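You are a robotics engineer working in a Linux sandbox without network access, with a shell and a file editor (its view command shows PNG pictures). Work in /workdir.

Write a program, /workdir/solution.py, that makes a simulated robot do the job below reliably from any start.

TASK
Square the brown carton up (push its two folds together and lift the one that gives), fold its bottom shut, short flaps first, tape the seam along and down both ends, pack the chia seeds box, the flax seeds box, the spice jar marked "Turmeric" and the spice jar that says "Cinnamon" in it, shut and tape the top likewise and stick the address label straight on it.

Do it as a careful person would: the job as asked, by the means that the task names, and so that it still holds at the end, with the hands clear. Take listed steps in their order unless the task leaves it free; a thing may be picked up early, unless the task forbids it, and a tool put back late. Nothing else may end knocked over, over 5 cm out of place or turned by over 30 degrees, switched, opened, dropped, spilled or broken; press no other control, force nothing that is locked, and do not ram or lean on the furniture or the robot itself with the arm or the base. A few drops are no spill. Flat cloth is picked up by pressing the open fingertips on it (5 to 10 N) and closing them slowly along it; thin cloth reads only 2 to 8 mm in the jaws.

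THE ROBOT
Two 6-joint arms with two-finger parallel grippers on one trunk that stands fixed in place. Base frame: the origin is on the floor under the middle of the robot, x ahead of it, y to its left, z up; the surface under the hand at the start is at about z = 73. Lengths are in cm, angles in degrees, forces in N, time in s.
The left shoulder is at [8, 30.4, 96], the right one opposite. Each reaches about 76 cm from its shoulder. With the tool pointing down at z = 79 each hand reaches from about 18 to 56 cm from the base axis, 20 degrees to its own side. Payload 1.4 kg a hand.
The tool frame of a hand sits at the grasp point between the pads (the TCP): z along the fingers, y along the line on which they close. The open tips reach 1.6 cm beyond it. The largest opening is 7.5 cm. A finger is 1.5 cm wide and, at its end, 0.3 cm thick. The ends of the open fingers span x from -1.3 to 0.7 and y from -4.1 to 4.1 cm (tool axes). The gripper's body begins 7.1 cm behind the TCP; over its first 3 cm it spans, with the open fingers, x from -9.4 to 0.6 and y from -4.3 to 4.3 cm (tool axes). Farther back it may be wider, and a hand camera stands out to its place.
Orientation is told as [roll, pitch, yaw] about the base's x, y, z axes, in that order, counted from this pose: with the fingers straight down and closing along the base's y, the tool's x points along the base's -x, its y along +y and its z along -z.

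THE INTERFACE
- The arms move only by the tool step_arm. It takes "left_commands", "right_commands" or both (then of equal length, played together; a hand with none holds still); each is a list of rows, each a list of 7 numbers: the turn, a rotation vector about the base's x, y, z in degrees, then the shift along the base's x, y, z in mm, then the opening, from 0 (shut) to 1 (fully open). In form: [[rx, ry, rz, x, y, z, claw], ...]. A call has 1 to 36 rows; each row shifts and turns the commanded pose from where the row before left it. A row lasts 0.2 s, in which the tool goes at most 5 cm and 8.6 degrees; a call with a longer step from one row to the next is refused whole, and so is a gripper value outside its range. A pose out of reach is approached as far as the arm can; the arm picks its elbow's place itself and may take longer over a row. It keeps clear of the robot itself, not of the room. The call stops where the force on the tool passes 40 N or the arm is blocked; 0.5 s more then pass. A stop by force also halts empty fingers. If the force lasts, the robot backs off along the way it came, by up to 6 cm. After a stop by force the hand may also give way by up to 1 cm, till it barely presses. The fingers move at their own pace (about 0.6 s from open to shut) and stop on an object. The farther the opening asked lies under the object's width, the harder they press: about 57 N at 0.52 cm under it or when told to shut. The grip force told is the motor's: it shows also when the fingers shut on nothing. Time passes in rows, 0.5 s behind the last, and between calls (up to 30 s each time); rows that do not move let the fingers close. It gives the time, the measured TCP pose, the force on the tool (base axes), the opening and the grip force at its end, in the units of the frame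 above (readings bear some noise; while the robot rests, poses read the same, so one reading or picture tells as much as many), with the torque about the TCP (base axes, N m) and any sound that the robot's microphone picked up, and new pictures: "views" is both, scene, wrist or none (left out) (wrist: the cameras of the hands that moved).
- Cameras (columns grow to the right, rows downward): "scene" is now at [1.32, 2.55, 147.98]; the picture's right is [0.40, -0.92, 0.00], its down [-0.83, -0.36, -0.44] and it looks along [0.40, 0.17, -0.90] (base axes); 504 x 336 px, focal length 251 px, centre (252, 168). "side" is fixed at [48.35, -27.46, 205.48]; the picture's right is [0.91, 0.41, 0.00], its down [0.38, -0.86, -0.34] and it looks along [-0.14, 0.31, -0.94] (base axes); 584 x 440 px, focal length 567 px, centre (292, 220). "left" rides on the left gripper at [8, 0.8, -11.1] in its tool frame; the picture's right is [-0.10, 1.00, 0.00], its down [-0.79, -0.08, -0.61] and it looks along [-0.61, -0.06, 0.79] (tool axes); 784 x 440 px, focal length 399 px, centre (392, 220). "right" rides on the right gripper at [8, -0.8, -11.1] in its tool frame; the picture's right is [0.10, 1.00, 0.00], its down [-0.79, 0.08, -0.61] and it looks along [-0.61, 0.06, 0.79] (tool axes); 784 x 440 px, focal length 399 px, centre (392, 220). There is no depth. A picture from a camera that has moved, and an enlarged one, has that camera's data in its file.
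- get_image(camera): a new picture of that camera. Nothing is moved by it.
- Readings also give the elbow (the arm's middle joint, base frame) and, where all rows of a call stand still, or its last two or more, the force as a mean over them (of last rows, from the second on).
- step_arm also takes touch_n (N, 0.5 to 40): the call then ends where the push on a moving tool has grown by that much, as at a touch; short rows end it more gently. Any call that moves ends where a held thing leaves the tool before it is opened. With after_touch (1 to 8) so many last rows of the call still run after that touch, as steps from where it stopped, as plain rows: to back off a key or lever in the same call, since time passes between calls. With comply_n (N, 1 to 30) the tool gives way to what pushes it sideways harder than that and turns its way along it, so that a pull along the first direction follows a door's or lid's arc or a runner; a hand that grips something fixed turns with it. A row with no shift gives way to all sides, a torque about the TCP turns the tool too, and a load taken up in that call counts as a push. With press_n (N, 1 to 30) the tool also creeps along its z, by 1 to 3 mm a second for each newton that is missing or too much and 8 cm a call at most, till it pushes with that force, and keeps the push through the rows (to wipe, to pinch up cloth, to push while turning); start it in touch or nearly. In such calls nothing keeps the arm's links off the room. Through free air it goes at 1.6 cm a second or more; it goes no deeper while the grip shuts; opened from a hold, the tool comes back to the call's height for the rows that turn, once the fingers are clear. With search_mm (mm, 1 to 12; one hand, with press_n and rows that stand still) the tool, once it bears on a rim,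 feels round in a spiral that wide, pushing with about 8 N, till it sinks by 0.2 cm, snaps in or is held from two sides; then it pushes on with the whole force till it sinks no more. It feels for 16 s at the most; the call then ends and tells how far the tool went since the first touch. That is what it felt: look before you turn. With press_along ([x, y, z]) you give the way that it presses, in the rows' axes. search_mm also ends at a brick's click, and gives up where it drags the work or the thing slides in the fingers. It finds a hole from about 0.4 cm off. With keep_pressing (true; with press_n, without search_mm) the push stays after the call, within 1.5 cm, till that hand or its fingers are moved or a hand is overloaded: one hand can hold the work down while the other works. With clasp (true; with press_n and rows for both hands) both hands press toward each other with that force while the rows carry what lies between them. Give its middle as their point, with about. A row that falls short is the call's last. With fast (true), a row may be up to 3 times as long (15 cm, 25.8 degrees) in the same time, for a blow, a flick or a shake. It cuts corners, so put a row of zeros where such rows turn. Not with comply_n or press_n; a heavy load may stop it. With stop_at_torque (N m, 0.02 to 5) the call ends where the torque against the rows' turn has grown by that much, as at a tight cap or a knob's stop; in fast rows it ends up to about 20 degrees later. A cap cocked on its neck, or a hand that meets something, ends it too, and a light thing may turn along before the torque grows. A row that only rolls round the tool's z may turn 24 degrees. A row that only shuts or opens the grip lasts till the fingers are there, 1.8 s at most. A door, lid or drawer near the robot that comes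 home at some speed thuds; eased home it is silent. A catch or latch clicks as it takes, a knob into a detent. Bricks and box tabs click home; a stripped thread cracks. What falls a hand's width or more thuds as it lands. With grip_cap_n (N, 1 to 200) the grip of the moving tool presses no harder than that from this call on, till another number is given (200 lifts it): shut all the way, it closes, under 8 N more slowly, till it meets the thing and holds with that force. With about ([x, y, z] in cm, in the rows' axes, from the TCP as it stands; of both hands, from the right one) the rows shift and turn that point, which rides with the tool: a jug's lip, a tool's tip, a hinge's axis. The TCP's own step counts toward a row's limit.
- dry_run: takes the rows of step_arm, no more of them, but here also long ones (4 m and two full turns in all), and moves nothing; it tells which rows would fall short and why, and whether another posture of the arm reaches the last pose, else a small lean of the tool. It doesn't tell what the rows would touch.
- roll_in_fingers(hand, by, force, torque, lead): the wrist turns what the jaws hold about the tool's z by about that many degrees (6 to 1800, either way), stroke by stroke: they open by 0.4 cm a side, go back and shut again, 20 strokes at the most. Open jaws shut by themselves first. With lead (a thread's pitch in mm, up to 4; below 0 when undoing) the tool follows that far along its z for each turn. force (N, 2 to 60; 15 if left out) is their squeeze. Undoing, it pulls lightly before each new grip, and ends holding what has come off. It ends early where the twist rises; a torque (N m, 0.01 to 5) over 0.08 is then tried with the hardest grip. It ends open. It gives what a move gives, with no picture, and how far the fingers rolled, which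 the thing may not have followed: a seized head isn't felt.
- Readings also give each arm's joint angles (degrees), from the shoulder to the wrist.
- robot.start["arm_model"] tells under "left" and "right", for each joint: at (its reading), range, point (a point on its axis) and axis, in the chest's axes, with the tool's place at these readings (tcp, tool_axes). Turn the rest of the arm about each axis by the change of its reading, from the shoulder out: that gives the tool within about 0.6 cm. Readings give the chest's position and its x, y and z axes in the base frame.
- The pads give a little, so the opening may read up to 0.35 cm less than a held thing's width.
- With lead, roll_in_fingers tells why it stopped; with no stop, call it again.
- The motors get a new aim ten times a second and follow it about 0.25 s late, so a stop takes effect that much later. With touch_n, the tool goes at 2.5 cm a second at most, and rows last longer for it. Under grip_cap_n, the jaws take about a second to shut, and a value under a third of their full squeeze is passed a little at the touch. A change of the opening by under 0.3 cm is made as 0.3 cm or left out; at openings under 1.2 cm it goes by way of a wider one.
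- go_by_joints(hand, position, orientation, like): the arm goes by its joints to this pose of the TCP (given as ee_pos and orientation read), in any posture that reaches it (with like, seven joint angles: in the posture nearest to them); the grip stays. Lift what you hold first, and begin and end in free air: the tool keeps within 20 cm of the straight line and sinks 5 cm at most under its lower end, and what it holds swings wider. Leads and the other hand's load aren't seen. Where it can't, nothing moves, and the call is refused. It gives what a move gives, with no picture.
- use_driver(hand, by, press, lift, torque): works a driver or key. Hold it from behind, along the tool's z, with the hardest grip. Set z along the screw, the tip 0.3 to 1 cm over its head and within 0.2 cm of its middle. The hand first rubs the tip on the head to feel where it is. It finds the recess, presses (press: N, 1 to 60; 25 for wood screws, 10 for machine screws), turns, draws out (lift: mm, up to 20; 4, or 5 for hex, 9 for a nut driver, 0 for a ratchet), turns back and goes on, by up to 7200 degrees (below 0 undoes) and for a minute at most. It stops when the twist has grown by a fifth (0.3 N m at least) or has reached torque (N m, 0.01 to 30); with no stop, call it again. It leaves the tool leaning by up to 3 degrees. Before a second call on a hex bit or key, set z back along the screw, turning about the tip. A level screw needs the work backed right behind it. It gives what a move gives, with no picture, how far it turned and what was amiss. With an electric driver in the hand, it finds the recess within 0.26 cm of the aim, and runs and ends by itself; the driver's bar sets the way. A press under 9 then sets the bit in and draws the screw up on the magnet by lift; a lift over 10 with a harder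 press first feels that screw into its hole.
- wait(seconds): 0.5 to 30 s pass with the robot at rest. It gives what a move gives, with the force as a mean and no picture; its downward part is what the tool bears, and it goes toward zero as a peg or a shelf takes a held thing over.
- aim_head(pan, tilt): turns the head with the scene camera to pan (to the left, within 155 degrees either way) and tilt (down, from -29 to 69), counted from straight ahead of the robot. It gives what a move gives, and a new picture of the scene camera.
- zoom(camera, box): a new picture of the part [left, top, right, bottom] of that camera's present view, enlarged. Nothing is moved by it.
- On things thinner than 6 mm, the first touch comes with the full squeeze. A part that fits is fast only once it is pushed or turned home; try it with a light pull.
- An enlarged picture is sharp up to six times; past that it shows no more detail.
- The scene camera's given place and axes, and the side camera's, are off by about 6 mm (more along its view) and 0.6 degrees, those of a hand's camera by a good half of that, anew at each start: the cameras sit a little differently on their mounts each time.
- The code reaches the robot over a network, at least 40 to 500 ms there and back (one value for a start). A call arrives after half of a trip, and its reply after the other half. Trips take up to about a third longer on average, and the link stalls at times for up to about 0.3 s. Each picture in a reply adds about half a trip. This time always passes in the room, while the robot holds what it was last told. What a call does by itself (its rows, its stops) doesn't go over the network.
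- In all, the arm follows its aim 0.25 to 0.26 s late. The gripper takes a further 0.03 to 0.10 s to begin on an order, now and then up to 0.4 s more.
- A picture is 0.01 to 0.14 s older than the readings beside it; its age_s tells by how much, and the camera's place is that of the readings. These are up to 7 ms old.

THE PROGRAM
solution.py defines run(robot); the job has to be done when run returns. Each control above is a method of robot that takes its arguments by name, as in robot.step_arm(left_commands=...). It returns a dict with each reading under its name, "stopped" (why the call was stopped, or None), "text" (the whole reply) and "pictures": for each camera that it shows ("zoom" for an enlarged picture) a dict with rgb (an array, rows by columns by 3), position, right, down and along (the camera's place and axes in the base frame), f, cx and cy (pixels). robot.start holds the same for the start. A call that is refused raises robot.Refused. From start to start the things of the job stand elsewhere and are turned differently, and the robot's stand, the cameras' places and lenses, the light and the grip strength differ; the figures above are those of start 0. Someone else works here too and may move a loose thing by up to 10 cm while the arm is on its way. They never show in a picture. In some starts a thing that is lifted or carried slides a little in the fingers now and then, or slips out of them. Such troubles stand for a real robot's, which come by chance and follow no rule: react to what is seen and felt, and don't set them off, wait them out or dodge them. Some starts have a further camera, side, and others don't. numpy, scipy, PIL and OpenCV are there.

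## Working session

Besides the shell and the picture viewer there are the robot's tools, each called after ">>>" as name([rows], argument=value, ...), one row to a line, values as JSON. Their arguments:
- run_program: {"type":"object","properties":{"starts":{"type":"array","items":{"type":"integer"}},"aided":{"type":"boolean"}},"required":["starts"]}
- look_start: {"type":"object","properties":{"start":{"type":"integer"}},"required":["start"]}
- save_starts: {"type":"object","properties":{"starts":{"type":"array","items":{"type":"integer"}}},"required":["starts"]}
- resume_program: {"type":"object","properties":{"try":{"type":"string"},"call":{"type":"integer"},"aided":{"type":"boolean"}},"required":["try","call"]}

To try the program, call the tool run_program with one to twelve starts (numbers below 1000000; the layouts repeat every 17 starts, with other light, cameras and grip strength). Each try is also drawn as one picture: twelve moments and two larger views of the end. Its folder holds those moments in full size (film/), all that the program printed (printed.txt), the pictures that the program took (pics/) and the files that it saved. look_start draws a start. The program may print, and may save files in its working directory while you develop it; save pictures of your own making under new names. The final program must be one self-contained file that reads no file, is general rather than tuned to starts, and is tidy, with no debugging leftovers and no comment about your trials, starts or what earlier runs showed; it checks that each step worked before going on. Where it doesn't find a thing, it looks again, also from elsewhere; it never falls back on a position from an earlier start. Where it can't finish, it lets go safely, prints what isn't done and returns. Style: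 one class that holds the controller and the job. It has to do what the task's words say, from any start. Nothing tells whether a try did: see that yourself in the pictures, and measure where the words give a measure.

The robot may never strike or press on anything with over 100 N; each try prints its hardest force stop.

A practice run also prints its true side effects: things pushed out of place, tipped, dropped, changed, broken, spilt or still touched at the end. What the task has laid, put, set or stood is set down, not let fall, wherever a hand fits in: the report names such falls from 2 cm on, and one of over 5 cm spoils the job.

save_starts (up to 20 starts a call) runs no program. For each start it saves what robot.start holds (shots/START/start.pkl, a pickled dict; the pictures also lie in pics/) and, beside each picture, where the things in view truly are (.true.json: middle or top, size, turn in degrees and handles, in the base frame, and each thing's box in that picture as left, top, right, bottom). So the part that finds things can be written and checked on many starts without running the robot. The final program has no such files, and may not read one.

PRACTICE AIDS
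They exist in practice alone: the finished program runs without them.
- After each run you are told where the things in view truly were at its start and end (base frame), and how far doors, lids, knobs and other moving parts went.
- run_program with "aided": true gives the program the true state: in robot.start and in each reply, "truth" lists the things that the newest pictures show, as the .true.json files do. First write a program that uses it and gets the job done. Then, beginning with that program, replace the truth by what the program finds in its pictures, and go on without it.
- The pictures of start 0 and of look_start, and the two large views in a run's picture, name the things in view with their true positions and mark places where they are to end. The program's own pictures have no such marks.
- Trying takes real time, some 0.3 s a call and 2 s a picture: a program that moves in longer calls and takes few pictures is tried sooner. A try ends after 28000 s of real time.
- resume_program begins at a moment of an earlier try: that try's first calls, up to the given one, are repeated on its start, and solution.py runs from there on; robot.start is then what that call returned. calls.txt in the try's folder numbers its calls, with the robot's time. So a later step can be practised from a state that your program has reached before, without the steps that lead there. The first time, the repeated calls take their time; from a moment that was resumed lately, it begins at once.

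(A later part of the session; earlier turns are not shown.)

```bash
cd /workdir && python3 - <<'EOF'
s=open('src/b_vision.py').read()
a=s.index("def top_view"); b=s.index("def best_places")
s=s[:a]+'''def table_grid(low, high, pitch, height):
    return np.stack(np.meshgrid(np.arange(low[0], high[0], pitch), np.arange(low[1], high[1], pitch), height,
                                indexing='ij'), -1)[:, :, 0]


def top_view(picture, points):
    """The tones that a picture shows at a grid of points; NaN where it does not show them."""
    depth = (points - picture['position']) @ picture['along']
    pixels = np.where(depth[..., None] > 1, project(picture, points), -9).clip(-9, 9999)
    size = (points[1, 0, 0] - points[0, 0, 0]) * picture['f'] / np.median(abs(depth))
    image = tones(sample(cv2.GaussianBlur(picture['rgb'], (0, 0), max(.3, .4 * size)), pixels))
    free = np.ones(picture['rgb'].shape[:2], np.float32)
    for centre, radius in zip(*picture.get('balls', ((), ()))):
        distance = (centre - picture['position']) @ picture['along']
        if distance > radius + 1:
            cv2.circle(free, project(picture, centre).astype(int).tolist(), int(radius * picture['f'] / distance), 0, -1)
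    image[sample(free, pixels) < .99] = np.nan
    return image


def grain(image):
    """The fine pattern of a top view with its contrast evened out; 0 where nothing is known."""
    known = np.isfinite(image[..., 0]).astype(np.float32)
    light = np.nan_to_num(image[..., 0] + image[..., 1])
    fine, coarse = (cv2.GaussianBlur(light, (0, 0), s) / (cv2.GaussianBlur(known, (0, 0), s) + 1e-6) for s in (.9, 4.5))
    return np.tanh((fine - coarse) / .05) * cv2.erode(known, np.ones((3, 3)))


def match_patches(pattern, reference, half, reach):
    """For patches of a pattern: their row and column, their shift in the reference, and how firmly it is fixed."""
    matches = []
    margin = half + reach
    for i, j in zip(*grid(*(range(margin, size - margin, half) for size in pattern.shape))):
        patch = pattern[i - half:i + half + 1, j - half:j + half + 1]
        window = reference[i - margin:i + margin + 1, j - margin:j + margin + 1]
        if (patch != 0).mean() < .6 or (window != 0).mean() < .6:
            continue
        fit = cv2.matchTemplate(window, patch, cv2.TM_CCOEFF_NORMED)
        u, v = np.unravel_index(fit.argmax(), fit.shape)
        if fit[u, v] > .35 and 0 < min(u, v) and max(u, v) < 2 * reach:
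            peak = fit[u - 1:u + 2, v - 1:v + 2].astype(float)
            mixed = (peak[0, 2] + peak[2, 0] - peak[0, 0] - peak[2, 2]) / 4
            bend = np.array([[-np.diff(peak[:, 1], 2)[0], mixed], [mixed, -np.diff(peak[1], 2)[0]]])
            strengths, axes = np.linalg.eigh(bend)
            if strengths[0] > .002:
                rise = np.array([peak[2, 1] - peak[0, 1], peak[1, 2] - peak[1, 0]]) / 2
                offset = np.array([u, v]) - reach + np.linalg.solve(bend, rise).clip(-1, 1)
                matches.append((i, j, offset, np.sqrt(np.minimum(strengths / .1, 1))[:, None] * axes.T))
    return matches


'''+s[b:]
open('src/b_vision.py','w').write(s)
s=open('src/b_models.py').read()
s+='''def lying_carton(x, y, yaw, skew):
    """The carton on its front wall, whose middle is at x, y."""
    frame = standing(x, y, yaw, TABLE + BOARD + WIDTH / 2) @ turn(X, 90)
    return {'frame': frame, 'skew': skew, 'upper': np.zeros(4), 'lower': np.zeros(4)}


def outline(solids):
    """Boxes as a model to fit: their edges and themselves."""
    solids = list(solids)
    return np.concatenate([box_edges(solid) for solid in solids]), solids


'''
open('src/b_models.py','w').write(s)
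EOF
cat > src/e_calibrate.py <<'EOF'

    def calibrate(self, reference, views):
        """Finds the errors of the head camera and of both arms from the table's pattern in all their pictures."""
        spread = np.r_[.7, .7, 1.2, .6, .6, .6, np.tile(np.r_[[3.] * 6, SAG, [BASE] * 3, [.35] * 6], 2)]
        read = {hand: np.array([view['read'] for view in views if view['hand'] == hand]) for hand in SIDE}
        angles = {hand: inverse(hand, read[hand])[0] for hand in SIDE}
        mounts = np.array([np.linalg.inv(view['read']) @ camera_pose(view) for view in views])

        def cameras(values):
            values = values * spread
            eyes = []
            for hand, errors in zip(SIDE, values[6:].reshape(2, -1)):
                true = angles[hand] + self.joint_error(hand, angles[hand], errors)
                eyes += list(shift(errors[9:12]) @ forward(hand, true)[0] @ pose(spin(errors[15:]), errors[12:15]))
            error = pose(spin(values[3:6]), values[:3])
            return seen_from(reference, camera_pose(reference) @ error), np.array(eyes) @ mounts, error

        def misfit(values):
            head, eyes, _ = cameras(values)
            way = (eyes[which, :3, :3] @ directions[..., None])[..., 0]
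            spots = eyes[which, :3, 3] + way * ((heights - eyes[which, 2, 3]) / way[:, 2])[:, None]
            apart = (spots - on_level(head, targets, heights))[:, :2, None]
            return np.r_[(firmness @ apart).ravel() / pitch, values * .6]

        values = np.zeros(len(spread))
        panels = carton_panels(self.carton).values()
        for pitch, half, reach in ((.35, 17, 20), (.25, 16, 9), (.14, 18, 6), (.11, 20, 4)):
            head, eyes, _ = cameras(values)
            points = table_grid((12, -62), (82, 26), pitch, TABLE)
            for panel in panels:
                top = corners(panel)[:, 2].max() - .1
                points[(box_distance(points * (1, 1, 0) + panel[0][2, 3] * Z, panel) < .4) & (points[..., 2] < top), 2] = top
            image = top_view(head, points)
            if pitch < .2:
                image[cv2.dilate((abs(self.paleness(image) - .1) > .55).astype(np.uint8), np.ones((7, 7))) > 0] = np.nan
            pattern, found = grain(image), []
            for k, view in enumerate(views):
                picture = seen_from(view, eyes[k])
                centres, radii = arm_balls(view['hand'], np.zeros(6), FULL_OPENING, np.zeros((0, 4)))
                to_room = eyes[k] @ np.linalg.inv(forward(view['hand'], np.zeros(6))[0] @ mounts[k])
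                picture['balls'] = apply(to_room, centres[:42]), radii[:42] * 1.2 + .6
                image = top_view(picture, points)
                image[np.linalg.norm(points - picture['position'], axis=-1) > 50] = np.nan
                for i, j, offset, firm in match_patches(grain(image), pattern, half, reach):
                    found.append((k, (points[i, j] - eyes[k, :3, 3]) @ eyes[k, :3, :3], points[i, j, 2],
                                  project(head, points[i, j] + np.r_[offset * pitch, 0]), firm))
            if len(found) < 60:
                raise Trouble('the hand cameras show too little of the table')
            which, directions, heights, targets, firmness = map(np.array, zip(*found))
            for scale in (6, 1.5) if reach > 15 else (.7,):
                values = least_squares(misfit, values, loss='cauchy', f_scale=scale, max_nfev=15).x
        errors = np.linalg.norm(misfit(values)[:-len(values)].reshape(-1, 2), axis=1) * pitch
        self.debug = values * spread, [(round(float(np.median(errors[which == k])), 2), int((which == k).sum())) for k in range(len(views))]
        self.head_error = self.head_error @ cameras(values)[2]
        for hand, errors in zip(SIDE, (values * spread)[6:].reshape(2, -1)):
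            self.errors[hand], self.mount_error[hand] = errors[:12], pose(spin(errors[15:]), errors[12:15])
            self.aim[hand] = self.hand_pose(hand), np.zeros(6)

    def paleness(self, image):
        """0 for the table's wood, about .35 for the carton and 1 for the trays."""
        return (image[..., 1] - self.wood) / .57
EOF
python3 - <<'EOF'
s=open('/workdir/src/a_geometry.py').read()
s=s.replace("((height - picture['position'][2]) / ray[..., 2])[..., None]","((height - picture['position'][2]) / ray[..., 2])[..., None]")
open('/workdir/src/a_geometry.py','w').write(s)
s=open('/workdir/src/c_control.py').read()
s=s.replace("        self.head_error = np.eye(4)\n","        self.mount_error = {hand: np.eye(4) for hand in SIDE}\n        self.head_error = np.eye(4)\n")
open('/workdir/src/c_control.py','w').write(s)
EOF
cat >> S.py <<'EOF'
class Still:
    def __init__(s,start): s.start=pickle.load(open(f'/workdir/shots/{start%17}/start.pkl','rb'))
EOF
cat > /tmp/t3.py <<'EOF'
import sys; sys.path.insert(0,'/workdir')
import S; from S import *
model=lambda v:outline(carton_panels(lying_carton(*v,2)).values())
for s in map(int,sys.argv[1].split(',')):
  o=latest(s,sys.argv[2]); views=latest(s,'views'); T=truth(s)['brown carton'][0]; T=np.r_[T['centre'][:2],T['yaw']]
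  for S.SAG,S.BASE in eval(sys.argv[3]):
    b=Dev(Still(s)); t=time.time()
    b.wood=np.nanpercentile(top_view(latest(s,'overview'),table_grid((18,-75),(75,55),.4,73.8))[...,1],30)
    v,q=fit_model([o],model,T,(1,1,2)); b.carton=lying_carton(*v,2)
    b.calibrate(o,views); o2=seen_from(o,camera_pose(o)@b.head_error); v,q=fit_model([o2],model,T,(1,1,2))
    d,e=b.debug; print(s,'carton',v-T,'q %.2f'%q,'head',d[:6],'%.0fs'%(time.time()-t)); print('   ',' '.join(f'{a:.2f}/{n}' for a,n in e))
    for w in d[6:].reshape(2,-1): print('    off',w[:6].round(1),'sag',w[6:9],'base',w[9:12],'cam',w[12:].round(1))
EOF
python3 /tmp/t3.py 3,10,13 overview "[([.5,.5,.5],.01),([.5,.5,.5],1)]"
```

```text
3 carton [1.14 1.92 1.31] q 0.35 head [-0.5   0.07  0.13  0.01 -0.74 -1.47] 8s
    0.05/130 0.08/111 0.09/119 0.04/125 0.14/140 0.12/116 0.09/112 0.06/96 0.05/119 0.08/136 0.08/125 0.21/66 0.09/152 0.24/82 0.32/105 0.05/143
    off [-2.9 -0.8  1.5  0.4 -1.6 -3. ] sag [ 0.09 -0.06 -0.2 ] base [-0.  0. -0.] cam [-0.2  0.2 -0.3 -0.1 -0.4  0. ]
    off [ 1.5  1.1 -0.  -6.5 -2.   2.2] sag [-0.06  0.33 -0.36] base [ 0.   -0.    1.23] cam [ 0.  -0.3 -0.3  0.  -0.1  0. ]
3 carton [ 0.7   0.39 -0.09] q 0.29 head [-0.24 -0.1  -0.63 -0.01 -0.08 -0.02] 7s
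    0.06/129 0.09/112 0.07/122 0.05/118 0.15/137 0.10/121 0.08/111 0.07/99 0.05/121 0.05/123 0.04/126 0.98/66 0.06/152 0.25/77 0.06/105 0.05/138
    off [-1.3  0.   1.2  0.3 -1.5 -3. ] sag [ 0.06 -0.09 -0.12] base [ 0.72 -0.11  0.33] cam [-0.1  0.2 -0.3 -0.1 -0.4  0. ]
    off [-0.4  0.8 -0.5 -3.5 -2.   1.9] sag [-0.05 -0.17  0.72] base [-1.32 -0.37  0.56] cam [-0.  -0.4  0.   0.2  0.2  0. ]
10 carton [-0.22 -0.1  -0.41] q 0.44 head [-0.06 -1.3  -2.75 -0.23 -0.52  0.57] 8s
    0.05/117 0.06/90 0.06/124 0.05/164 0.06/131 0.11/123 0.15/109 0.04/157 0.09/121 0.05/122 0.07/138 0.44/41 0.09/151 0.05/141 0.12/111 0.09/149
    off [-0.5 -0.6  1.2  0.7  1.1  8.4] sag [ 0.08 -0.1   0.16] base [-0.  0. -0.] cam [ 0.  -0.3 -0.1 -0.1 -0.9 -0. ]
    off [ 0.3  0.7  0.7 -2.1 -0.5  0.3] sag [-0.02  0.16  0.4 ] base [ 0.   -0.5   1.06] cam [ 0.4 -0.1 -0.7 -0.3  0.1  0. ]
10 carton [-0.4   0.42  0.3 ] q 0.44 head [-0.19 -0.69 -2.87 -0.09 -0.76 -0.11] 8s
    0.06/118 0.06/91 0.06/124 0.05/166 0.08/137 0.11/122 0.15/118 0.05/160 0.09/124 0.05/124 0.07/142 0.43/50 0.08/157 0.05/140 0.15/122 0.08/150
    off [-1.2 -1.   1.4  0.7  1.2  8.3] sag [ 0.09 -0.11  0.13] base [-0.86  0.01 -0.11] cam [ 0.  -0.3 -0.1 -0.1 -0.9 -0. ]
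    off [ 0.9  0.5  0.7 -2.3 -0.5  0.3] sag [-0.01  0.21  0.36] base [-0.03 -0.36  1.1 ] cam [ 0.4 -0.1 -0.7 -0.3  0.1  0. ]
13 carton [-0.47  0.84  0.74] q 0.40 head [ 0.38 -0.6   0.11 -1.28 -0.36 -1.12] 8s
    0.05/143 0.07/181 0.05/186 0.04/198 0.08/151 0.11/169 0.12/164 0.08/160 0.04/116 0.05/214 0.04/164 0.24/10 0.04/176 0.07/125 0.08/129 0.05/172
    off [-2.  -0.   1.   2.5 -1.   0.7] sag [ 0.05 -0.05 -0.27] base [-0. -0. -0.] cam [-0.1  0.3 -0.8 -0.4 -0.4 -0. ]
    off [ 1.4  0.1  0.3 -0.2  0.7 -3.4] sag [ 0.02 -0.05  0.66] base [0.  0.  0.3] cam [ 0.6 -0.3 -0.9  0.1 -0.2 -0. ]
13 carton [ 1.28  0.7  -0.42] q 0.05 head [ 0.39  0.01  0.02 -1.16 -4.32 -9.16] 9s
    0.05/139 0.08/179 0.05/182 0.05/201 0.08/152 0.11/168 0.10/154 0.07/165 0.05/117 0.05/215 0.04/155 0.27/11 0.04/170 0.08/125 0.07/127 0.04/165
    off [-10.9  -0.9   1.4   2.8  -1.    0.6] sag [ 0.09 -0.09 -0.24] base [-5.28  0.06 -0.42] cam [-0.1  0.3 -0.8 -0.5 -0.5 -0. ]
    off [10.2 -0.   0.3 -0.1  0.7 -3.6] sag [ 0.04 -0.07  0.74] base [3.93 1.02 0.26] cam [ 0.6 -0.3 -0.9  0.1 -0.2 -0. ]
```

```bash
cd /workdir && python3 - <<'EOF'
s=open('src/e_calibrate.py').read()
s=s.replace("def misfit(values):","def misfit(values, tolerance=99):")
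s=s.replace("""            return np.r_[(firmness @ apart).ravel() / pitch, values * .6]
""","""            apart = (firmness @ apart)[..., 0] / pitch
            return np.r_[(apart / (1 + (apart**2).sum(1, keepdims=True) / tolerance**2)**.35).ravel(), values * 1.5]
""")
s=s.replace("""            for scale in (6, 1.5) if reach > 15 else (.7,):
                values = least_squares(misfit, values, loss='cauchy', f_scale=scale, max_nfev=15).x
""","""            for tolerance in (8, 2) if reach > 15 else (1,):
                values = least_squares(misfit, values, args=(tolerance,), ftol=1e-4, max_nfev=25).x
""")
s=s.replace("        self.head_error = self","        self.debug2 = which, directions, heights, targets, firmness, cameras(values)[1], mounts\n        self.head_error = self")
open('src/e_calibrate.py','w').write(s)
EOF
cat > /tmp/t4.py <<'EOF'
import sys; sys.path.insert(0,'/workdir')
import S; from S import *
S.SAG,S.BASE=[.5]*3,1
model=lambda v:outline(carton_panels(lying_carton(*v,2)).values())
out={}
for s in (0,3,4,5,8,10,12,13):
    o=latest(s,'overview'); views=latest(s,'views'); T=truth(s)['brown carton'][0]; T=np.r_[T['centre'][:2],T['yaw']]
    b=Dev(Still(s)); b.wood=np.nanpercentile(top_view(o,table_grid((18,-75),(75,55),.4,73.8))[...,1],30)
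    v,q=fit_model([o],model,T,(1,1,2)); b.carton=lying_carton(*v,2); b.calibrate(o,views)
    which,dirs,hs,tg,firm,eyes,mounts=b.debug2
    f=latest(s,'fine'); eye=f['position']
    def m4(v):
        c=lying_carton(*v[:3],2); c['frame']=shift(v[3]*unit(eye-(42,-18,73)))@c['frame']; return outline(carton_panels(c).values())
    v,q=fit_best([f],m4,[(*T,d) for d in(-1,0,1)],(1,1,2,1),blurs=(.35,.18,.08,.04))
    K=m4(np.r_[T,0])[0].reshape(-1,3)[::29]; Kp=project(o,m4(v)[0].reshape(-1,3)[::29])
    def res(x):
        head=seen_from(o,camera_pose(o)@pose(spin(x[3:6]),x[:3])); w=x[6:].reshape(-1,6); E=eyes@pose(spin(w[:,3:]),w[:,:3])
        way=(E[which,:3,:3]@dirs[...,None])[...,0]; sp=E[which,:3,3]+way*((hs-E[which,2,3])/way[:,2])[:,None]
        a=(firm@(sp-on_level(head,tg,hs))[:,:2,None])[...,0]/.11
        return np.r_[(a/(1+(a**2).sum(1,keepdims=True))**.35).ravel(),(on_level(head,Kp,K[:,2])-K)[:,:2].ravel()*30,x*.05]
    x=least_squares(res,np.zeros(6+6*len(views)),max_nfev=30).x; w=x[6:].reshape(-1,6); E=eyes@pose(spin(w[:,3:]),w[:,:3])
    e=np.linalg.norm(res(x)[:2*len(which)].reshape(-1,2),axis=1)*.11
    true=E@np.linalg.inv(mounts); read=np.array([v['read'] for v in views])
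    out[s]=[dict(hand=v['hand'],true=true[k],read=read[k],n=int((which==k).sum()),e=np.median(e[which==k])) for k,v in enumerate(views)]
    print(s,'head',x[:6])
    if s in(3,10):
      for k,v in enumerate(views):
        d=out[s][k]; R=read[k][:3,:3]; rv=between(read[k],true[k]); print(v['hand'][0],inverse(v['hand'],read[k])[0].round(0),d['n'],'%.3f'%d['e'],'dp',(true[k]-read[k])[:3,3].round(1),'tool',(R.T@(true[k]-read[k])[:3,3]).round(1),'rot tool',(R.T@rv).round(1))
pickle.dump(out,open('/tmp/free.pkl','wb'))
EOF
python3 /tmp/t4.py
```

```text
0 head [ 0.51 -0.11  0.87  0.45 -0.17 -0.64]
3 head [ 0.67  0.51  0.87 -0.03 -0.15 -0.2 ]
l [ 39.   4. 135.  -2.  60.  97.] 128 0.035 dp [ 0.2  0.  -0.9] tool [-0.5  0.5  0.6] rot tool [-0.9 -0.   1.5]
l [ 45.   5. 114.  29.  82.  74.] 109 0.036 dp [ 0.4  0.1 -0.8] tool [-0.4  0.4  0.7] rot tool [-1.   0.7  1.6]
l [62. 18. 90. 53. 98. 84.] 119 0.034 dp [ 0.5  0.3 -1. ] tool [-0.4  0.4  1. ] rot tool [-1.3  0.8  1.9]
l [64. 44. 57. 71. 96. 57.] 121 0.031 dp [ 0.9  0.2 -0.8] tool [-0.7  0.3  0.9] rot tool [-1.   1.8  1.5]
l [ 71.  32.  84.  50. 124. -19.] 139 0.039 dp [ 0.8 -0.5 -0.8] tool [-0.4  0.1  1.1] rot tool [1.7 1.8 2.6]
l [ 67.  16. 126.  -3. 125. -89.] 123 0.042 dp [ 0.2 -0.8 -1. ] tool [-0.9 -0.   1. ] rot tool [ 1.7 -0.6  3.3]
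l [  45.   20.   91.   33.   90. -104.] 113 0.042 dp [-0.4 -0.8 -0.8] tool [-0.9 -0.   0.8] rot tool [ 1.4 -0.5  2.2]
l [  81.   43.   63.   65.  127. -106.] 102 0.040 dp [ 0.3 -0.1 -1.9] tool [-0.9  0.   1.6] rot tool [ 1.3 -1.   2.6]
r [-41.  18. 110.  79.  51.  43.] 122 0.032 dp [-0.4 -1.5 -0.5] tool [-1.5 -0.3 -0.8] rot tool [-3.8 -0.8 -0.9]
r [14. 29. 88. 59. 73.  4.] 125 0.040 dp [ 0.2 -0.1  0.4] tool [-0.1 -0.  -0.4] rot tool [-2.1 -3.8  0.9]
r [ 47.  -9. 123.  65. 109.  72.] 125 0.037 dp [-0.5  0.6  0.2] tool [ 0.6  0.3 -0.5] rot tool [-4.3  0.8  3.5]
r [ 12. -75. 160.  47.  81. 102.] 5 0.002 dp [-0.8  0.5  2.3] tool [ 1.2  1.  -1.9] rot tool [-2.4  1.3  1.1]
r [-41.   1. 144.  28.  32. 105.] 152 0.045 dp [-0.8 -1.   0.8] tool [-0.   0.2 -1.5] rot tool [-1.3  2.6 -1.2]
r [ 80. -33. 147.  56. 135. -68.] 44 0.018 dp [-1.3  0.3 -0.3] tool [-1.   0.4 -0.7] rot tool [ 2.3 -3.   5.4]
r [  10.  -24.  131.   49.   89. -107.] 106 0.043 dp [-0.1  0.   0.9] tool [ 0.  -0.3 -0.9] rot tool [ 5.  -1.2  2.1]
r [ 56.  41.  81.  77. 134. -86.] 142 0.040 dp [-1.1  0.3 -0.8] tool [-1.4  0.3 -0.1] rot tool [ 3.  -2.3  5.2]
4 head [ 1.07  0.1  -0.17 -0.06 -0.03 -0.12]
5 head [-0.06 -0.4   1.4   0.3  -0.68  0.65]
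8 head [ 0.17 -0.08  0.49 -0.08  0.13  0.41]
10 head [-0.23 -0.85 -1.45  0.17 -0.3   0.33]
l [ 39.   4. 136.  -2.  61.  97.] 123 0.034 dp [ 1.3  0.1 -0.6] tool [-1.2 -0.4  0.5] rot tool [-0.6 -2.5 -9.2]
l [ 45.   5. 114.  29.  83.  74.] 101 0.032 dp [ 1.   0.1 -0.4] tool [-0.9 -0.1  0.6] rot tool [-1.4 -1.9 -9. ]
l [62. 18. 89. 53. 99. 84.] 130 0.034 dp [ 1.1 -0.  -0.7] tool [-0.9 -0.2  1. ] rot tool [-1.2 -2.3 -8.7]
l [65. 44. 57. 71. 96. 57.] 160 0.038 dp [ 0.8 -0.2 -0.9] tool [-0.6 -0.1  1. ] rot tool [-2.  -1.4 -8.8]
l [ 71.  32.  83.  51. 124. -19.] 142 0.045 dp [-0.1  0.4 -1.1] tool [ 0.4 -0.7  0.8] rot tool [-1.2  1.3 -8.2]
l [ 67.  16. 126.  -3. 125. -89.] 132 0.045 dp [-0.2  0.9 -1.3] tool [-0.  -1.6  0.5] rot tool [ 1.   1.4 -7.6]
l [  45.   20.   92.   33.   90. -104.] 114 0.043 dp [-0.7  0.8 -1.4] tool [-0.4 -1.7  0.5] rot tool [ 1.6  1.3 -8.4]
l [  81.   43.   62.   65.  127. -106.] 156 0.037 dp [ 0.5  1.6 -0.9] tool [-0.2 -1.7  0.9] rot tool [ 1.7  0.9 -8.1]
r [-41.  17. 109.  79.  51.  43.] 126 0.045 dp [ 0.1 -0.7  0.3] tool [-0.3  0.2 -0.7] rot tool [-1.   1.1 -0.9]
r [14. 29. 89. 59. 74.  4.] 117 0.043 dp [-0.2 -0.4  0.3] tool [ 0.3 -0.2 -0.4] rot tool [-0.2 -0.3 -0.2]
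r [ 47.  -9. 123.  65. 109.  72.] 143 0.043 dp [-0.3  0.   0.1] tool [ 0.2 -0.1 -0.1] rot tool [-0.5 -0.3  0.1]
r [ 12. -75. 160.  47.  81. 102.] 75 0.044 dp [-0.2  0.   0.6] tool [ 0.2  0.3 -0.5] rot tool [-0.8  0.8 -0.4]
r [-41.   1. 144.  27.  32. 105.] 154 0.040 dp [-0.1 -0.2  0.6] tool [ 0.4  0.  -0.5] rot tool [ 0.2  1.  -0.3]
r [ 79. -32. 147.  55. 135. -69.] 133 0.040 dp [-0.1 -0.3  0.3] tool [ 0.3  0.2 -0.3] rot tool [-0.2  0.3 -0.3]
r [  10.  -25.  131.   49.   88. -107.] 112 0.050 dp [ 0.1 -0.2  0.5] tool [ 0.3 -0.2 -0.4] rot tool [ 0.1 -0.2 -0.4]
r [ 56.  41.  80.  77. 134. -86.] 147 0.053 dp [-0.1 -0.1 -0. ] tool [-0.   0.1  0. ] rot tool [0.1 0.5 0.4]
12 head [ 0.39  0.34 -0.36  0.03  0.14  0.22]
13 head [ 0.86 -0.35  1.66 -0.65 -0.17 -0.2 ]
```

```bash
cd /workdir && cat > /tmp/t5.py <<'EOF'
import sys; sys.path.insert(0,'/workdir')
from S import *
D=pickle.load(open('/tmp/free.pkl','rb'))
parts=dict(off=[4]*6,cam=[.4]*6,sag=[0,.3,.3,1,1,0],play=[0,.5,.5,.5,.5,0],base=[1]*3,tilt=[1,1],upper=[1]*2,fore=[1]*3,hand=[2]*3,side=[1]*3)
def run(use,show=False):
    R=[];V=[]
    for s in D:
        for h in SIDE:
            d=[x for x in D[s] if x['hand']==h and x['n']>90]; read=np.array([x['read'] for x in d]); true=np.array([x['true'] for x in d]); q=inverse(h,read)[0]; g=own_weight(h,q)
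            sp=np.concatenate([np.array(parts[k])*(k in use) for k in parts]); I=sp>0
            def res(u):
                v=np.zeros(len(sp)); v[I]=u*sp[I]; P=dict(zip(parts,np.split(v,np.cumsum([len(p) for p in parts.values()]))))
                F,pts,ax=forward(h,q+P['off']+P['sag']*g+P['play']*np.tanh(g/.05))
                up=unit(pts[:,2]-pts[:,1]); fo=unit(pts[:,3]-pts[:,2])
                F=shift(up*P['upper'][0]+fo*P['upper'][1]+ax[:,1]*P['side'][0]+np.cross(ax[:,1],Z)*P['side'][1])@F
                F=shift(P['base'])@turn(X,P['tilt'][0],pts[0,0])@turn(Y,P['tilt'][1],pts[0,0])@F@pose(spin(P['hand']))@turn(X,P['cam'][3],(8,0,-11))@turn(Y,P['cam'][4],(8,0,-11))@turn(Z,P['cam'][5],(8,0,-11))@shift(P['cam'][:3])
                res.v=P
                return np.r_[((F-true)[:,:3,3]/.07).ravel(),(between(F,true)/.15).ravel(),u]
            u=least_squares(res,np.zeros(I.sum())).x; r=res(u); n=3*len(d); R.append((r[:n].std()*.07,r[n:2*n].std()*.15))
            if show: print(s,h[0],'%.2f %.2f'%R[-1],*[f'{k} {res.v[k].round(1 if k!="sag" else 2)}' for k in use])
    print(use,np.mean(R,0))
for use in (('off','cam'),('off','cam','sag'),('off','cam','base'),('off','cam','play'),('off','cam','sag','play'),('off','cam','sag','base'),('off','cam','sag','base','tilt'),('off','cam','sag','base','play'),('off','cam','sag','upper','side'),('off','cam','sag','hand'),('off','cam','sag','base','hand')): run(use)
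run(('off','cam','sag','base','play'),True)
EOF
python3 /tmp/t5.py
```

```text
('off', 'cam') [0.18 0.26]
('off', 'cam', 'sag') [0.15 0.24]
('off', 'cam', 'base') [0.09 0.21]
('off', 'cam', 'play') [0.17 0.24]
('off', 'cam', 'sag', 'play') [0.15 0.23]
('off', 'cam', 'sag', 'base') [0.08 0.18]
('off', 'cam', 'sag', 'base', 'tilt') [0.06 0.12]
('off', 'cam', 'sag', 'base', 'play') [0.08 0.16]
('off', 'cam', 'sag', 'upper', 'side') [0.12 0.2 ]
('off', 'cam', 'sag', 'hand') [0.15 0.24]
('off', 'cam', 'sag', 'base', 'hand') [0.08 0.18]
0 l 0.12 0.23 off [-0.8 -1.2  2.   0.2  0.8  3.8] cam [ 0.1 -0.  -0.4  0.  -0.1 -0. ] sag [ 0.    0.13 -0.28  0.15  0.17  0.  ] base [-0.5 -0.3 -0.1] play [ 0. -0.  0.  0.  0.  0.]
0 r 0.09 0.19 off [ 0.1 -0.8  0.9  1.  -0.9  0.3] cam [-0.4 -0.2  0.5  0.2  0.   0. ] sag [ 0.    0.05 -0.1  -0.53 -1.96  0.  ] base [ 0.7 -0.3 -0.5] play [ 0.  -0.   0.   0.5  0.1  0. ]
3 l 0.10 0.19 off [-1.2 -0.5  1.6  0.3 -1.  -2.9] cam [-0.8  0.1  0.9 -0.   0.2  0. ] sag [ 0.    0.09 -0.19  0.41  0.41  0.  ] base [-0.5 -0.6  0.6] play [ 0.  -0.   0.   0.   0.2  0. ]
3 r 0.08 0.12 off [-0.1 -0.8  1.3 -3.6 -2.1  2. ] cam [-0.1 -0.2 -0.   0.2 -0.   0.1] sag [ 0.    0.03 -0.27  0.52 -0.5   0.  ] base [-1.3 -0.9 -0.2] play [ 0.  -0.   0.   0.1  0.1  0. ]
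4 l 0.09 0.21 off [-0.3 -0.   1.3  1.   1.  -3. ] cam [-0.1  0.3  0.6  0.2  0.  -0. ] sag [ 0.    0.08 -0.23 -0.12 -0.73  0.  ] base [-0.  -0.2  0. ] play [ 0.  -0.   0.   0.   0.2  0. ]
4 r 0.03 0.06 off [-0.2 -0.7  0.6 -2.1 -0.5  5.3] cam [ 0.2  0.1  0.1  0.2 -0.1  0. ] sag [ 0.    0.03 -0.06  0.28 -0.28  0.  ] base [-0.9 -0.4  0.1] play [ 0.  -0.   0.   0.2  0.1  0. ]
5 l 0.07 0.13 off [ 0.  -0.1  0.1 -2.2  0.3 -0.4] cam [-0.3 -0.2  0.9 -0.4 -0.1  0.1] sag [ 0.    0.04  0.19 -0.21  0.13  0.  ] base [-0.6  0.4  0.8] play [ 0.  -0.   0.  -0.   0.2  0. ]
5 r 0.09 0.21 off [-0.8 -0.7  1.1  3.5 -2.1  1.9] cam [-0.3  0.1 -0.1 -0.5 -0.4  0. ] sag [ 0.    0.04 -0.03  0.34 -0.91  0.  ] base [ 1.9 -0.2 -0.4] play [0.  0.5 0.  0.  0.2 0. ]
8 l 0.10 0.22 off [-0.2 -0.1  1.3  4.1 -1.3 -8.2] cam [-0.3 -0.   1.  -0.2 -0.   0.1] sag [ 0.    0.08 -0.18 -0.04  0.48  0.  ] base [ 1.9 -0.2  0.2] play [ 0.  -0.   0.   0.1  0.   0. ]
8 r 0.07 0.14 off [-0.4 -0.6  0.7  1.9  0.9  6.2] cam [ 0.4  0.1 -0.5  0.2 -0.1  0. ] sag [ 0.   -0.   -0.12 -0.48 -1.02  0.  ] base [ 0.6 -0.  -0.2] play [0.  0.2 0.  0.4 0.1 0. ]
10 l 0.10 0.15 off [-0.4 -0.5  1.   0.7  1.6  8.4] cam [-0.4 -0.3  0.8  0.  -0.4 -0. ] sag [ 0.    0.07 -0.14  0.21 -0.2   0.  ] base [-0.4  0.1  0.2] play [ 0.  -0.   0.   0.   0.1  0. ]
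10 r 0.10 0.25 off [ 0.   0.4  0.3 -0.7 -0.3 -0.2] cam [ 0.1 -0.  -0.2 -0.1  0.   0. ] sag [ 0.   -0.   -0.06 -0.58 -1.64  0.  ] base [-0.2 -0.4  0.2] play [0.  0.  0.  0.4 0.1 0. ]
12 l 0.06 0.12 off [-0.3 -0.   0.7  1.3  1.2  1.2] cam [ 0.1  0.1  0.3 -0.3 -0.2 -0. ] sag [ 0.    0.06 -0.1   0.06 -0.38  0.  ] base [ 0.2 -0.2  0. ] play [ 0.  -0.   0.   0.   0.2  0. ]
12 r 0.06 0.09 off [ 0.2 -1.1  1.6 -1.8  1.2 -2.6] cam [-0.4  0.5  0.8  0.1  0.3 -0.1] sag [ 0.    0.03 -0.09  0.19 -0.17  0.  ] base [-0.1  0.5  0.2] play [ 0.   0.4  0.   0.2 -0.   0. ]
13 l 0.09 0.19 off [-1.1  0.2  0.9  2.5 -0.3  0.4] cam [-0.5  0.1  0.1 -0.4 -0.2 -0. ] sag [ 0.    0.08 -0.19  0.05 -0.9   0.  ] base [ 0.5 -0.1  0.1] play [0.  0.  0.  0.  0.2 0. ]
13 r 0.06 0.09 off [ 0.3 -0.5  0.1  0.1  0.9 -3.6] cam [ 0.4 -0.2 -0.5  0.1 -0.2  0. ] sag [ 0.    0.05 -0.05 -0.24 -1.01  0.  ] base [ 0.1  0.1 -0.1] play [ 0.  -0.   0.   0.4  0.2  0. ]
('off', 'cam', 'sag', 'base', 'play') [0.08 0.16]
```

```bash
cd /workdir && sed -i '/^for use in/d;$d' /tmp/t5.py && cat >> /tmp/t5.py <<'EOF'
for use in (('off','cam','base','tilt'),('off','cam','base','tilt','play'),('off','cam','sag','base','tilt','play'),('off','cam','sag','base','tilt','upper','side')): run(use)
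parts['sag']=[0,.1,.2,.4,.4,0]
run(('off','cam','sag','base','tilt','play'),True)
EOF
python3 /tmp/t5.py | sed 's/cam \[[^]]*\]//'
```

```text
('off', 'cam', 'base', 'tilt') [0.07 0.15]
('off', 'cam', 'base', 'tilt', 'play') [0.07 0.12]
('off', 'cam', 'sag', 'base', 'tilt', 'play') [0.06 0.1 ]
('off', 'cam', 'sag', 'base', 'tilt', 'upper', 'side') [0.05 0.12]
0 l 0.09 0.14 off [-0.4 -1.6  1.   0.1  0.   4.7]  sag [ 0.    0.07  0.    0.08 -0.03  0.  ] base [ 0.1 -0.2 -0.2] tilt [ 1.2 -0.7] play [ 0.  -0.   0.   0.   0.1  0. ]
0 r 0.06 0.09 off [ 0.3 -0.1  1.   0.6 -1.   0.6]  sag [ 0.    0.07 -0.03  0.31  0.07  0.  ] base [ 0.8 -0.4 -0.4] tilt [ 0.1 -1.2] play [ 0.  -0.   0.   0.2  0.1  0. ]
3 l 0.06 0.14 off [-0.9 -0.2  0.6  0.2 -1.8 -2.2]  sag [0.   0.02 0.08 0.36 0.32 0.  ] base [ 0.  -0.6  0.5] tilt [ 0.7 -0.9] play [ 0.  -0.   0.   0.   0.3  0. ]
3 r 0.07 0.08 off [-0.1 -0.4  0.5 -4.1 -1.9  1.9]  sag [ 0.    0.05 -0.03  0.16  0.15  0.  ] base [-1.3 -0.8  0. ] tilt [ 0.4 -0.5] play [ 0.  -0.   0.   0.3  0.2  0. ]
4 l 0.04 0.09 off [ 0.1  0.6  0.4  0.8  0.1 -2.2]  sag [ 0.    0.01  0.07 -0.02  0.03  0.  ] base [ 0.5 -0.2 -0. ] tilt [ 0.4 -1.4] play [0.  0.  0.  0.  0.3 0. ]
4 r 0.03 0.07 off [-0.2 -0.6  0.5 -2.2 -0.5  5.3]  sag [ 0.    0.03 -0.02  0.12 -0.04  0.  ] base [-0.9 -0.4  0.2] tilt [ 0.  -0.1] play [ 0.  -0.   0.   0.3  0.1  0. ]
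5 l 0.07 0.12 off [ 0.   0.1  0.2 -2.2  0.3 -0.4]  sag [ 0.    0.04  0.16 -0.09  0.08  0.  ] base [-0.6  0.4  0.8] tilt [-0.2 -0.1] play [ 0.   0.   0.  -0.   0.2  0. ]
5 r 0.09 0.17 off [-0.8 -0.2  0.9  3.4 -2.1  2. ]  sag [0.   0.06 0.06 0.58 0.23 0.  ] base [ 2.  -0.2 -0.4] tilt [ 0.2 -0.7] play [ 0.   0.5  0.  -0.   0.2  0. ]
8 l 0.06 0.15 off [ 0.1  0.3  0.3  4.  -2.2 -7.5]  sag [ 0.    0.02  0.08 -0.06  0.24  0.  ] base [ 2.3 -0.1  0.1] tilt [ 0.6 -1.2] play [0.  0.  0.  0.1 0.2 0. ]
8 r 0.06 0.07 off [-0.4 -0.2  0.5  1.6  0.9  6.2]  sag [0.   0.02 0.   0.03 0.12 0.  ] base [ 0.7 -0.  -0.1] tilt [ 0.3 -0.7] play [0.  0.3 0.  0.3 0.2 0. ]
10 l 0.08 0.10 off [-0.2 -0.3  0.4  0.6  1.   8.9]  sag [0.   0.02 0.05 0.18 0.   0.  ] base [0.  0.1 0.1] tilt [ 0.5 -0.7] play [ 0.  -0.   0.   0.   0.2  0. ]
10 r 0.08 0.16 off [ 0.3  1.   0.5 -1.  -0.5  0.1]  sag [ 0.    0.02 -0.03  0.3   0.24  0.  ] base [-0.  -0.5  0.2] tilt [ 0.  -1.2] play [0.  0.  0.  0.1 0.1 0. ]
12 l 0.04 0.06 off [-0.2  0.5  0.3  1.1  0.8  1.6]  sag [0.   0.02 0.04 0.09 0.04 0.  ] base [ 0.5 -0.2  0. ] tilt [ 0.1 -0.7] play [0.  0.  0.  0.  0.2 0. ]
12 r 0.06 0.06 off [ 0.3 -0.8  1.7 -1.8  1.2 -2.5]  sag [ 0.    0.03 -0.1   0.21  0.23  0.  ] base [-0.1  0.5  0.2] tilt [-0.  -0.4] play [0.  0.3 0.  0.2 0.  0. ]
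13 l 0.05 0.08 off [-0.8  1.1  0.1  2.3 -1.1  1. ]  sag [0.   0.01 0.06 0.15 0.04 0.  ] base [ 0.9 -0.1  0. ] tilt [ 0.1 -1.4] play [0.  0.  0.  0.  0.3 0. ]
13 r 0.04 0.08 off [ 0.5 -0.3  0.4  0.1  0.7 -3.4]  sag [ 0.    0.05 -0.09  0.19 -0.22  0.  ] base [ 0.2  0.  -0.1] tilt [-0.1 -0.4] play [ 0.  -0.   0.   0.2  0.1  0. ]
('off', 'cam', 'sag', 'base', 'tilt', 'play') [0.06 0.1 ]
```

```bash
cd /workdir && python3 - <<'EOF'
s=open('src/c_control.py').read()
s=s.replace("""        # What the calibration finds: joint offsets, the joints' give under load and the base's shift.
        self.errors = {hand: np.zeros(12) for hand in SIDE}
""","""        # What the calibration finds: the joints' offsets and give under load, and how bases and cameras sit.
        self.errors = {hand: np.zeros(10) for hand in SIDE}
        self.base_error = {hand: np.eye(4) for hand in SIDE}
""")
s=s.replace("np.r_[0, errors[6:9], 0, 0]","np.r_[0, errors[6:10], 0]")
s=s.replace("return shift(self.errors[hand][9:]) @ forward","return self.base_error[hand] @ forward")
s=s.replace("inverse(hand, shift(-self.errors[hand][9:]) @ frames)","inverse(hand, np.linalg.inv(self.base_error[hand]) @ frames)")
s=s.replace("return centres + self.errors[hand][9:], radii","return apply(self.base_error[hand], centres), radii")
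open('src/c_control.py','w').write(s)
open('src/e_calibrate.py','w').write('''
    def calibrate(self, reference, views):
        """Finds the errors of the head camera and of both arms from the table's pattern in all their pictures."""
        per_arm = [1, 1.5, 1.5, 3, 2, 5, .08, .12, .4, .3, 1.2, .6, .5, .6, 1, 0, .45, .45, .45, .35, .35, .35]
        spread = np.array([.7, .7, 1.2, .6, .6, .6] + 2 * per_arm)
        angles = {hand: inverse(hand, np.array([view['read'] for view in views if view['hand'] == hand]))[0]
                  for hand in SIDE}
        mounts = np.array([np.linalg.inv(view['read']) @ camera_pose(view) for view in views])

        def slip(values, about):
            return shift(values[:3] + about) @ pose(spin(values[3:6])) @ shift(-np.array(about))

        def unpack(values):
            values = values * spread
            return slip(values, (0, 0, 0)), {
                hand: (part[:10], slip(part[10:], (6, 30 * SIDE[hand], 92)), slip(part[16:], (8, 0, -11)))
                for hand, part in zip(SIDE, values[6:].reshape(2, -1))}

        def cameras(values):
            head_error, arms = unpack(values)
            hands = [base @ forward(hand, angles[hand] + self.joint_error(hand, angles[hand], errors))[0] @ mount
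                     for hand, (errors, base, mount) in arms.items()]
            return seen_from(reference, camera_pose(reference) @ head_error), np.concatenate(hands) @ mounts

        def misfit(values, tolerance):
            head, eyes = cameras(values)
            way = (eyes[which, :3, :3] @ directions[..., None])[..., 0]
            spots = eyes[which, :3, 3] + way * ((heights - eyes[which, 2, 3]) / way[:, 2])[:, None]
            apart = (firmness @ (spots - on_level(head, targets, heights))[:, :2, None])[..., 0] / pitch
            return np.r_[(apart / (1 + (apart**2).sum(1, keepdims=True) / tolerance**2)**.38).ravel(), values * 1.5]

        values = np.zeros(len(spread))
        for pitch, half, reach in ((.35, 17, 20), (.25, 16, 9), (.14, 18, 6), (.11, 20, 4)):
            head, eyes = cameras(values)
            points = table_grid((12, -62), (82, 26), pitch, TABLE)
            for panel in carton_panels(self.carton).values():
                over = box_distance(points * (1, 1, 0) + panel[0][2, 3] * Z, panel) < .4
                points[over, 2] = np.maximum(points[over, 2], panel[0][2, 3] + BOARD / 2)
            image = top_view(head, points)
            if pitch < .2:
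                raised = abs(self.paleness(image) - .1) > .55
                image[cv2.dilate(raised.astype(np.uint8), np.ones((7, 7))) > 0] = np.nan
            pattern, found = grain(image), []
            for k, view in enumerate(views):
                centres, radii = hand_balls(FULL_OPENING)
                picture = dict(seen_from(view, eyes[k]),
                               balls=(apply(eyes[k] @ np.linalg.inv(mounts[k]), centres), radii * 1.2 + .6))
                image = top_view(picture, points)
                image[np.linalg.norm(points - picture['position'], axis=-1) > 50] = np.nan
                found += [(k, (points[i, j] - eyes[k, :3, 3]) @ eyes[k, :3, :3], points[i, j, 2],
                           project(head, points[i, j] + np.r_[offset * pitch, 0]), firm)
                          for i, j, offset, firm in match_patches(grain(image), pattern, half, reach)]
            if len(found) < 60:
                raise Trouble('the hand cameras show too little of the table')
            which, directions, heights, targets, firmness = map(np.array, zip(*found))
            for tolerance in (8, 2) if reach > 15 else (1,):
                values = least_squares(misfit, values, args=(tolerance,), ftol=1e-4, max_nfev=25).x
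        left_over = np.linalg.norm(misfit(values, 99)[:-len(values)].reshape(-1, 2), axis=1) * pitch
        self.debug = values * spread, [(float(np.median(left_over[which == k])) if (which == k).any() else 9, int((which == k).sum())) for k in range(len(views))]
        if any(np.median(left_over[(which < len(angles['left'])) == left]) > .15 for left in (True, False)):
            raise Trouble('the pictures of head and hands do not agree')
        head_error, arms = unpack(values)
        self.head_error = self.head_error @ head_error
        for hand in SIDE:
            self.errors[hand], self.base_error[hand], self.mount_error[hand] = arms[hand]
            self.aim[hand] = self.hand_pose(hand), np.zeros(6)

    def paleness(self, image):
        """0 for the table's wood, about .35 for the carton and 1 for the trays."""
        return (image[..., 1] - self.wood) / .57
''')
s=open('src/a_geometry.py').read()
s=s.replace('''def arm_balls(hand''','''def hand_balls(opening):
    """Centres, in the tool's frame, and radii of balls that fill a hand, the fingertips first."""
    balls = np.vstack([[(x, side * (opening / 2 + r), z, r) for x, z, r in FINGER_BALLS for side in (1, -1)], HAND_BALLS])
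    return balls[:, :3], balls[:, 3]


def arm_balls(hand''')
s=s.replace("""    local = [(x, side * (opening / 2 + r), z, r) for x, z, r in FINGER_BALLS for side in (1, -1)]
    local = np.vstack([local, HAND_BALLS, load])
""","""    local = np.vstack([np.column_stack(hand_balls(opening)), load])
""")
open('src/a_geometry.py','w').write(s)
EOF
cat > /tmp/t3.py <<'EOF'
import sys; sys.path.insert(0,'/workdir')
import S; from S import *
model=lambda v:outline(carton_panels(lying_carton(*v,2)).values())
D=pickle.load(open('/tmp/free.pkl','rb'))
for s in D:
    o=latest(s,'overview'); views=latest(s,'views'); T=truth(s)['brown carton'][0]; T=np.r_[T['centre'][:2],T['yaw']]
    b=Dev(Still(s)); t=time.time()
    b.wood=np.nanpercentile(top_view(o,table_grid((18,-75),(75,55),.4,73.8))[...,1],30)
    v,q=fit_model([o],model,T,(1,1,2)); b.carton=lying_carton(*v,2)
    b.calibrate(o,views); o2=seen_from(o,camera_pose(o)@b.head_error); v,q=fit_model([o2],model,T,(1,1,2))
    G=standing(*v)@np.linalg.inv(standing(*T)); E=[]
    for d in D[s]:
        h=d['hand']; a=inverse(h,d['read'])[0]; F=b.pose_at(h,a+b.joint_error(h,a,b.errors[h]))@b.mount_error[h]
        if d['n']>90: E.append((F-G@d['true'])[:3,3])
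    d,e=b.debug; print(s,'carton',v-T,'q %.2f'%q,'head',d[:6],'%.0fs'%(time.time()-t),'err',np.mean(E,0),np.std(E,0)); print('   ',' '.join(f'{100*a:.0f}/{n}' for a,n in e))
    keep(f'/tmp/cal{s}',b.state())
EOF
python3 /tmp/t3.py
```

```text
0 carton [-0.25  0.17 -0.52] q 0.35 head [-0.15  0.19 -0.02  0.51  0.31 -0.25] 8s err [-0.08 -0.11  0.34] [0.17 0.18 0.13]
    3/162 13/144 5/158 6/177 6/133 8/167 5/139 6/195 4/120 2/198 3/150 26/10 3/260 5/132 11/142 3/147
3 carton [ 0.95  0.37 -0.02] q 0.30 head [-0.25  0.07 -0.26  0.25 -0.06 -0.1 ] 7s err [-0.21  0.32  0.58] [0.27 0.29 0.17]
    4/127 10/108 4/118 4/122 14/128 8/117 6/108 7/96 4/120 4/120 4/125 28/10 6/144 19/28 5/98 4/133
4 carton [0.58 0.57 0.07] q 0.33 head [ 0.34  0.07 -0.75  0.19  0.09 -0.32] 7s err [-0.21 -0.03  0.3 ] [0.14 0.16 0.08]
    3/130 8/144 3/131 6/132 9/136 6/136 5/145 8/125 4/77 3/175 3/131 66/18 4/114 10/78 6/93 3/149
5 carton [-0.34  0.07  0.48] q 0.42 head [-0.23  0.71  1.43  0.81 -0.55  0.28] 8s err [-0.03  0.12  0.01] [0.18 0.16 0.2 ]
    5/98 8/66 10/56 6/62 9/114 8/96 6/82 10/60 5/156 11/122 5/108 20/61 4/207 21/114 7/121 9/110
8 carton [-0.51  0.26  0.4 ] q 0.37 head [-0.33  0.8  -0.46  0.11  0.18  0.05] 7s err [-0.11  0.21  0.24] [0.14 0.18 0.18]
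    5/117 8/93 7/113 4/152 6/108 12/98 6/121 8/90 7/167 3/109 6/137 5/137 4/216 7/143 25/22 5/147
10 carton [-0.24  0.04 -0.23] q 0.47 head [-0.18 -0.27 -1.9   0.38 -0.42  0.32] 8s err [-0.12  0.15  0.12] [0.15 0.23 0.08]
    5/121 7/92 4/125 5/160 7/138 10/128 16/118 4/155 6/128 6/124 4/147 52/75 7/152 5/147 17/125 6/145
12 carton [ 0.42  0.27 -0.07] q 0.34 head [-0.02  0.5  -1.03  0.42  0.23  0.2 ] 8s err [-0.16 -0.14  0.33] [0.15 0.21 0.13]
    5/131 8/146 4/180 5/197 9/125 12/150 7/175 7/179 8/125 4/200 4/191 5/95 4/192 3/145 18/38 5/178
13 carton [-0.39 -0.02 -0.44] q 0.39 head [ 0.43  0.24  0.52 -0.63  0.05 -0.07] 7s err [-0.31  0.08  0.34] [0.12 0.21 0.06]
    5/141 9/177 3/181 4/202 6/152 12/164 7/154 6/163 3/114 2/227 3/158 33/10 4/176 5/130 10/133 3/172
```

```bash
cd /workdir && python3 - <<'EOF'
from S import *
ims=[]
o=latest(4,'overview')
def crop(o,P,r,k):
    u,v=project(o,P); m=r*o['f']/np.linalg.norm(P-o['position']); return cv2.resize(o['rgb'][max(0,int(v-m)):int(v+m),max(0,int(u-m)):int(u+m)],(k,k),interpolation=cv2.INTER_CUBIC)
ims=[crop(o,np.array([55,-44,76]),17,520),crop(o,np.array([53,20,77]),18,520)]
o=latest(12,'overview'); ims+=[crop(o,np.array([45,27,77]),18,520)]
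sheet(ims,3)
EOF
ls runs/018_start3/pics runs/019_start3/pics runs/041_start3/pics | grep png | tr '\n' ' '
```

```text
024_right.png 026_right.png 028_scene.png 029_zoom.png 031_zoom.png 025_right.png 030_right.png 031_scene.png 032_zoom.png 035_zoom.png 177_scene.png 184_right.png 186_scene.png 187_zoom.png 192_zoom.png 201_scene.png 202_zoom.png 204_zoom.png 206_zoom.png 208_zoom.png 210_zoom.png 213_zoom.png 214_side.png 
```

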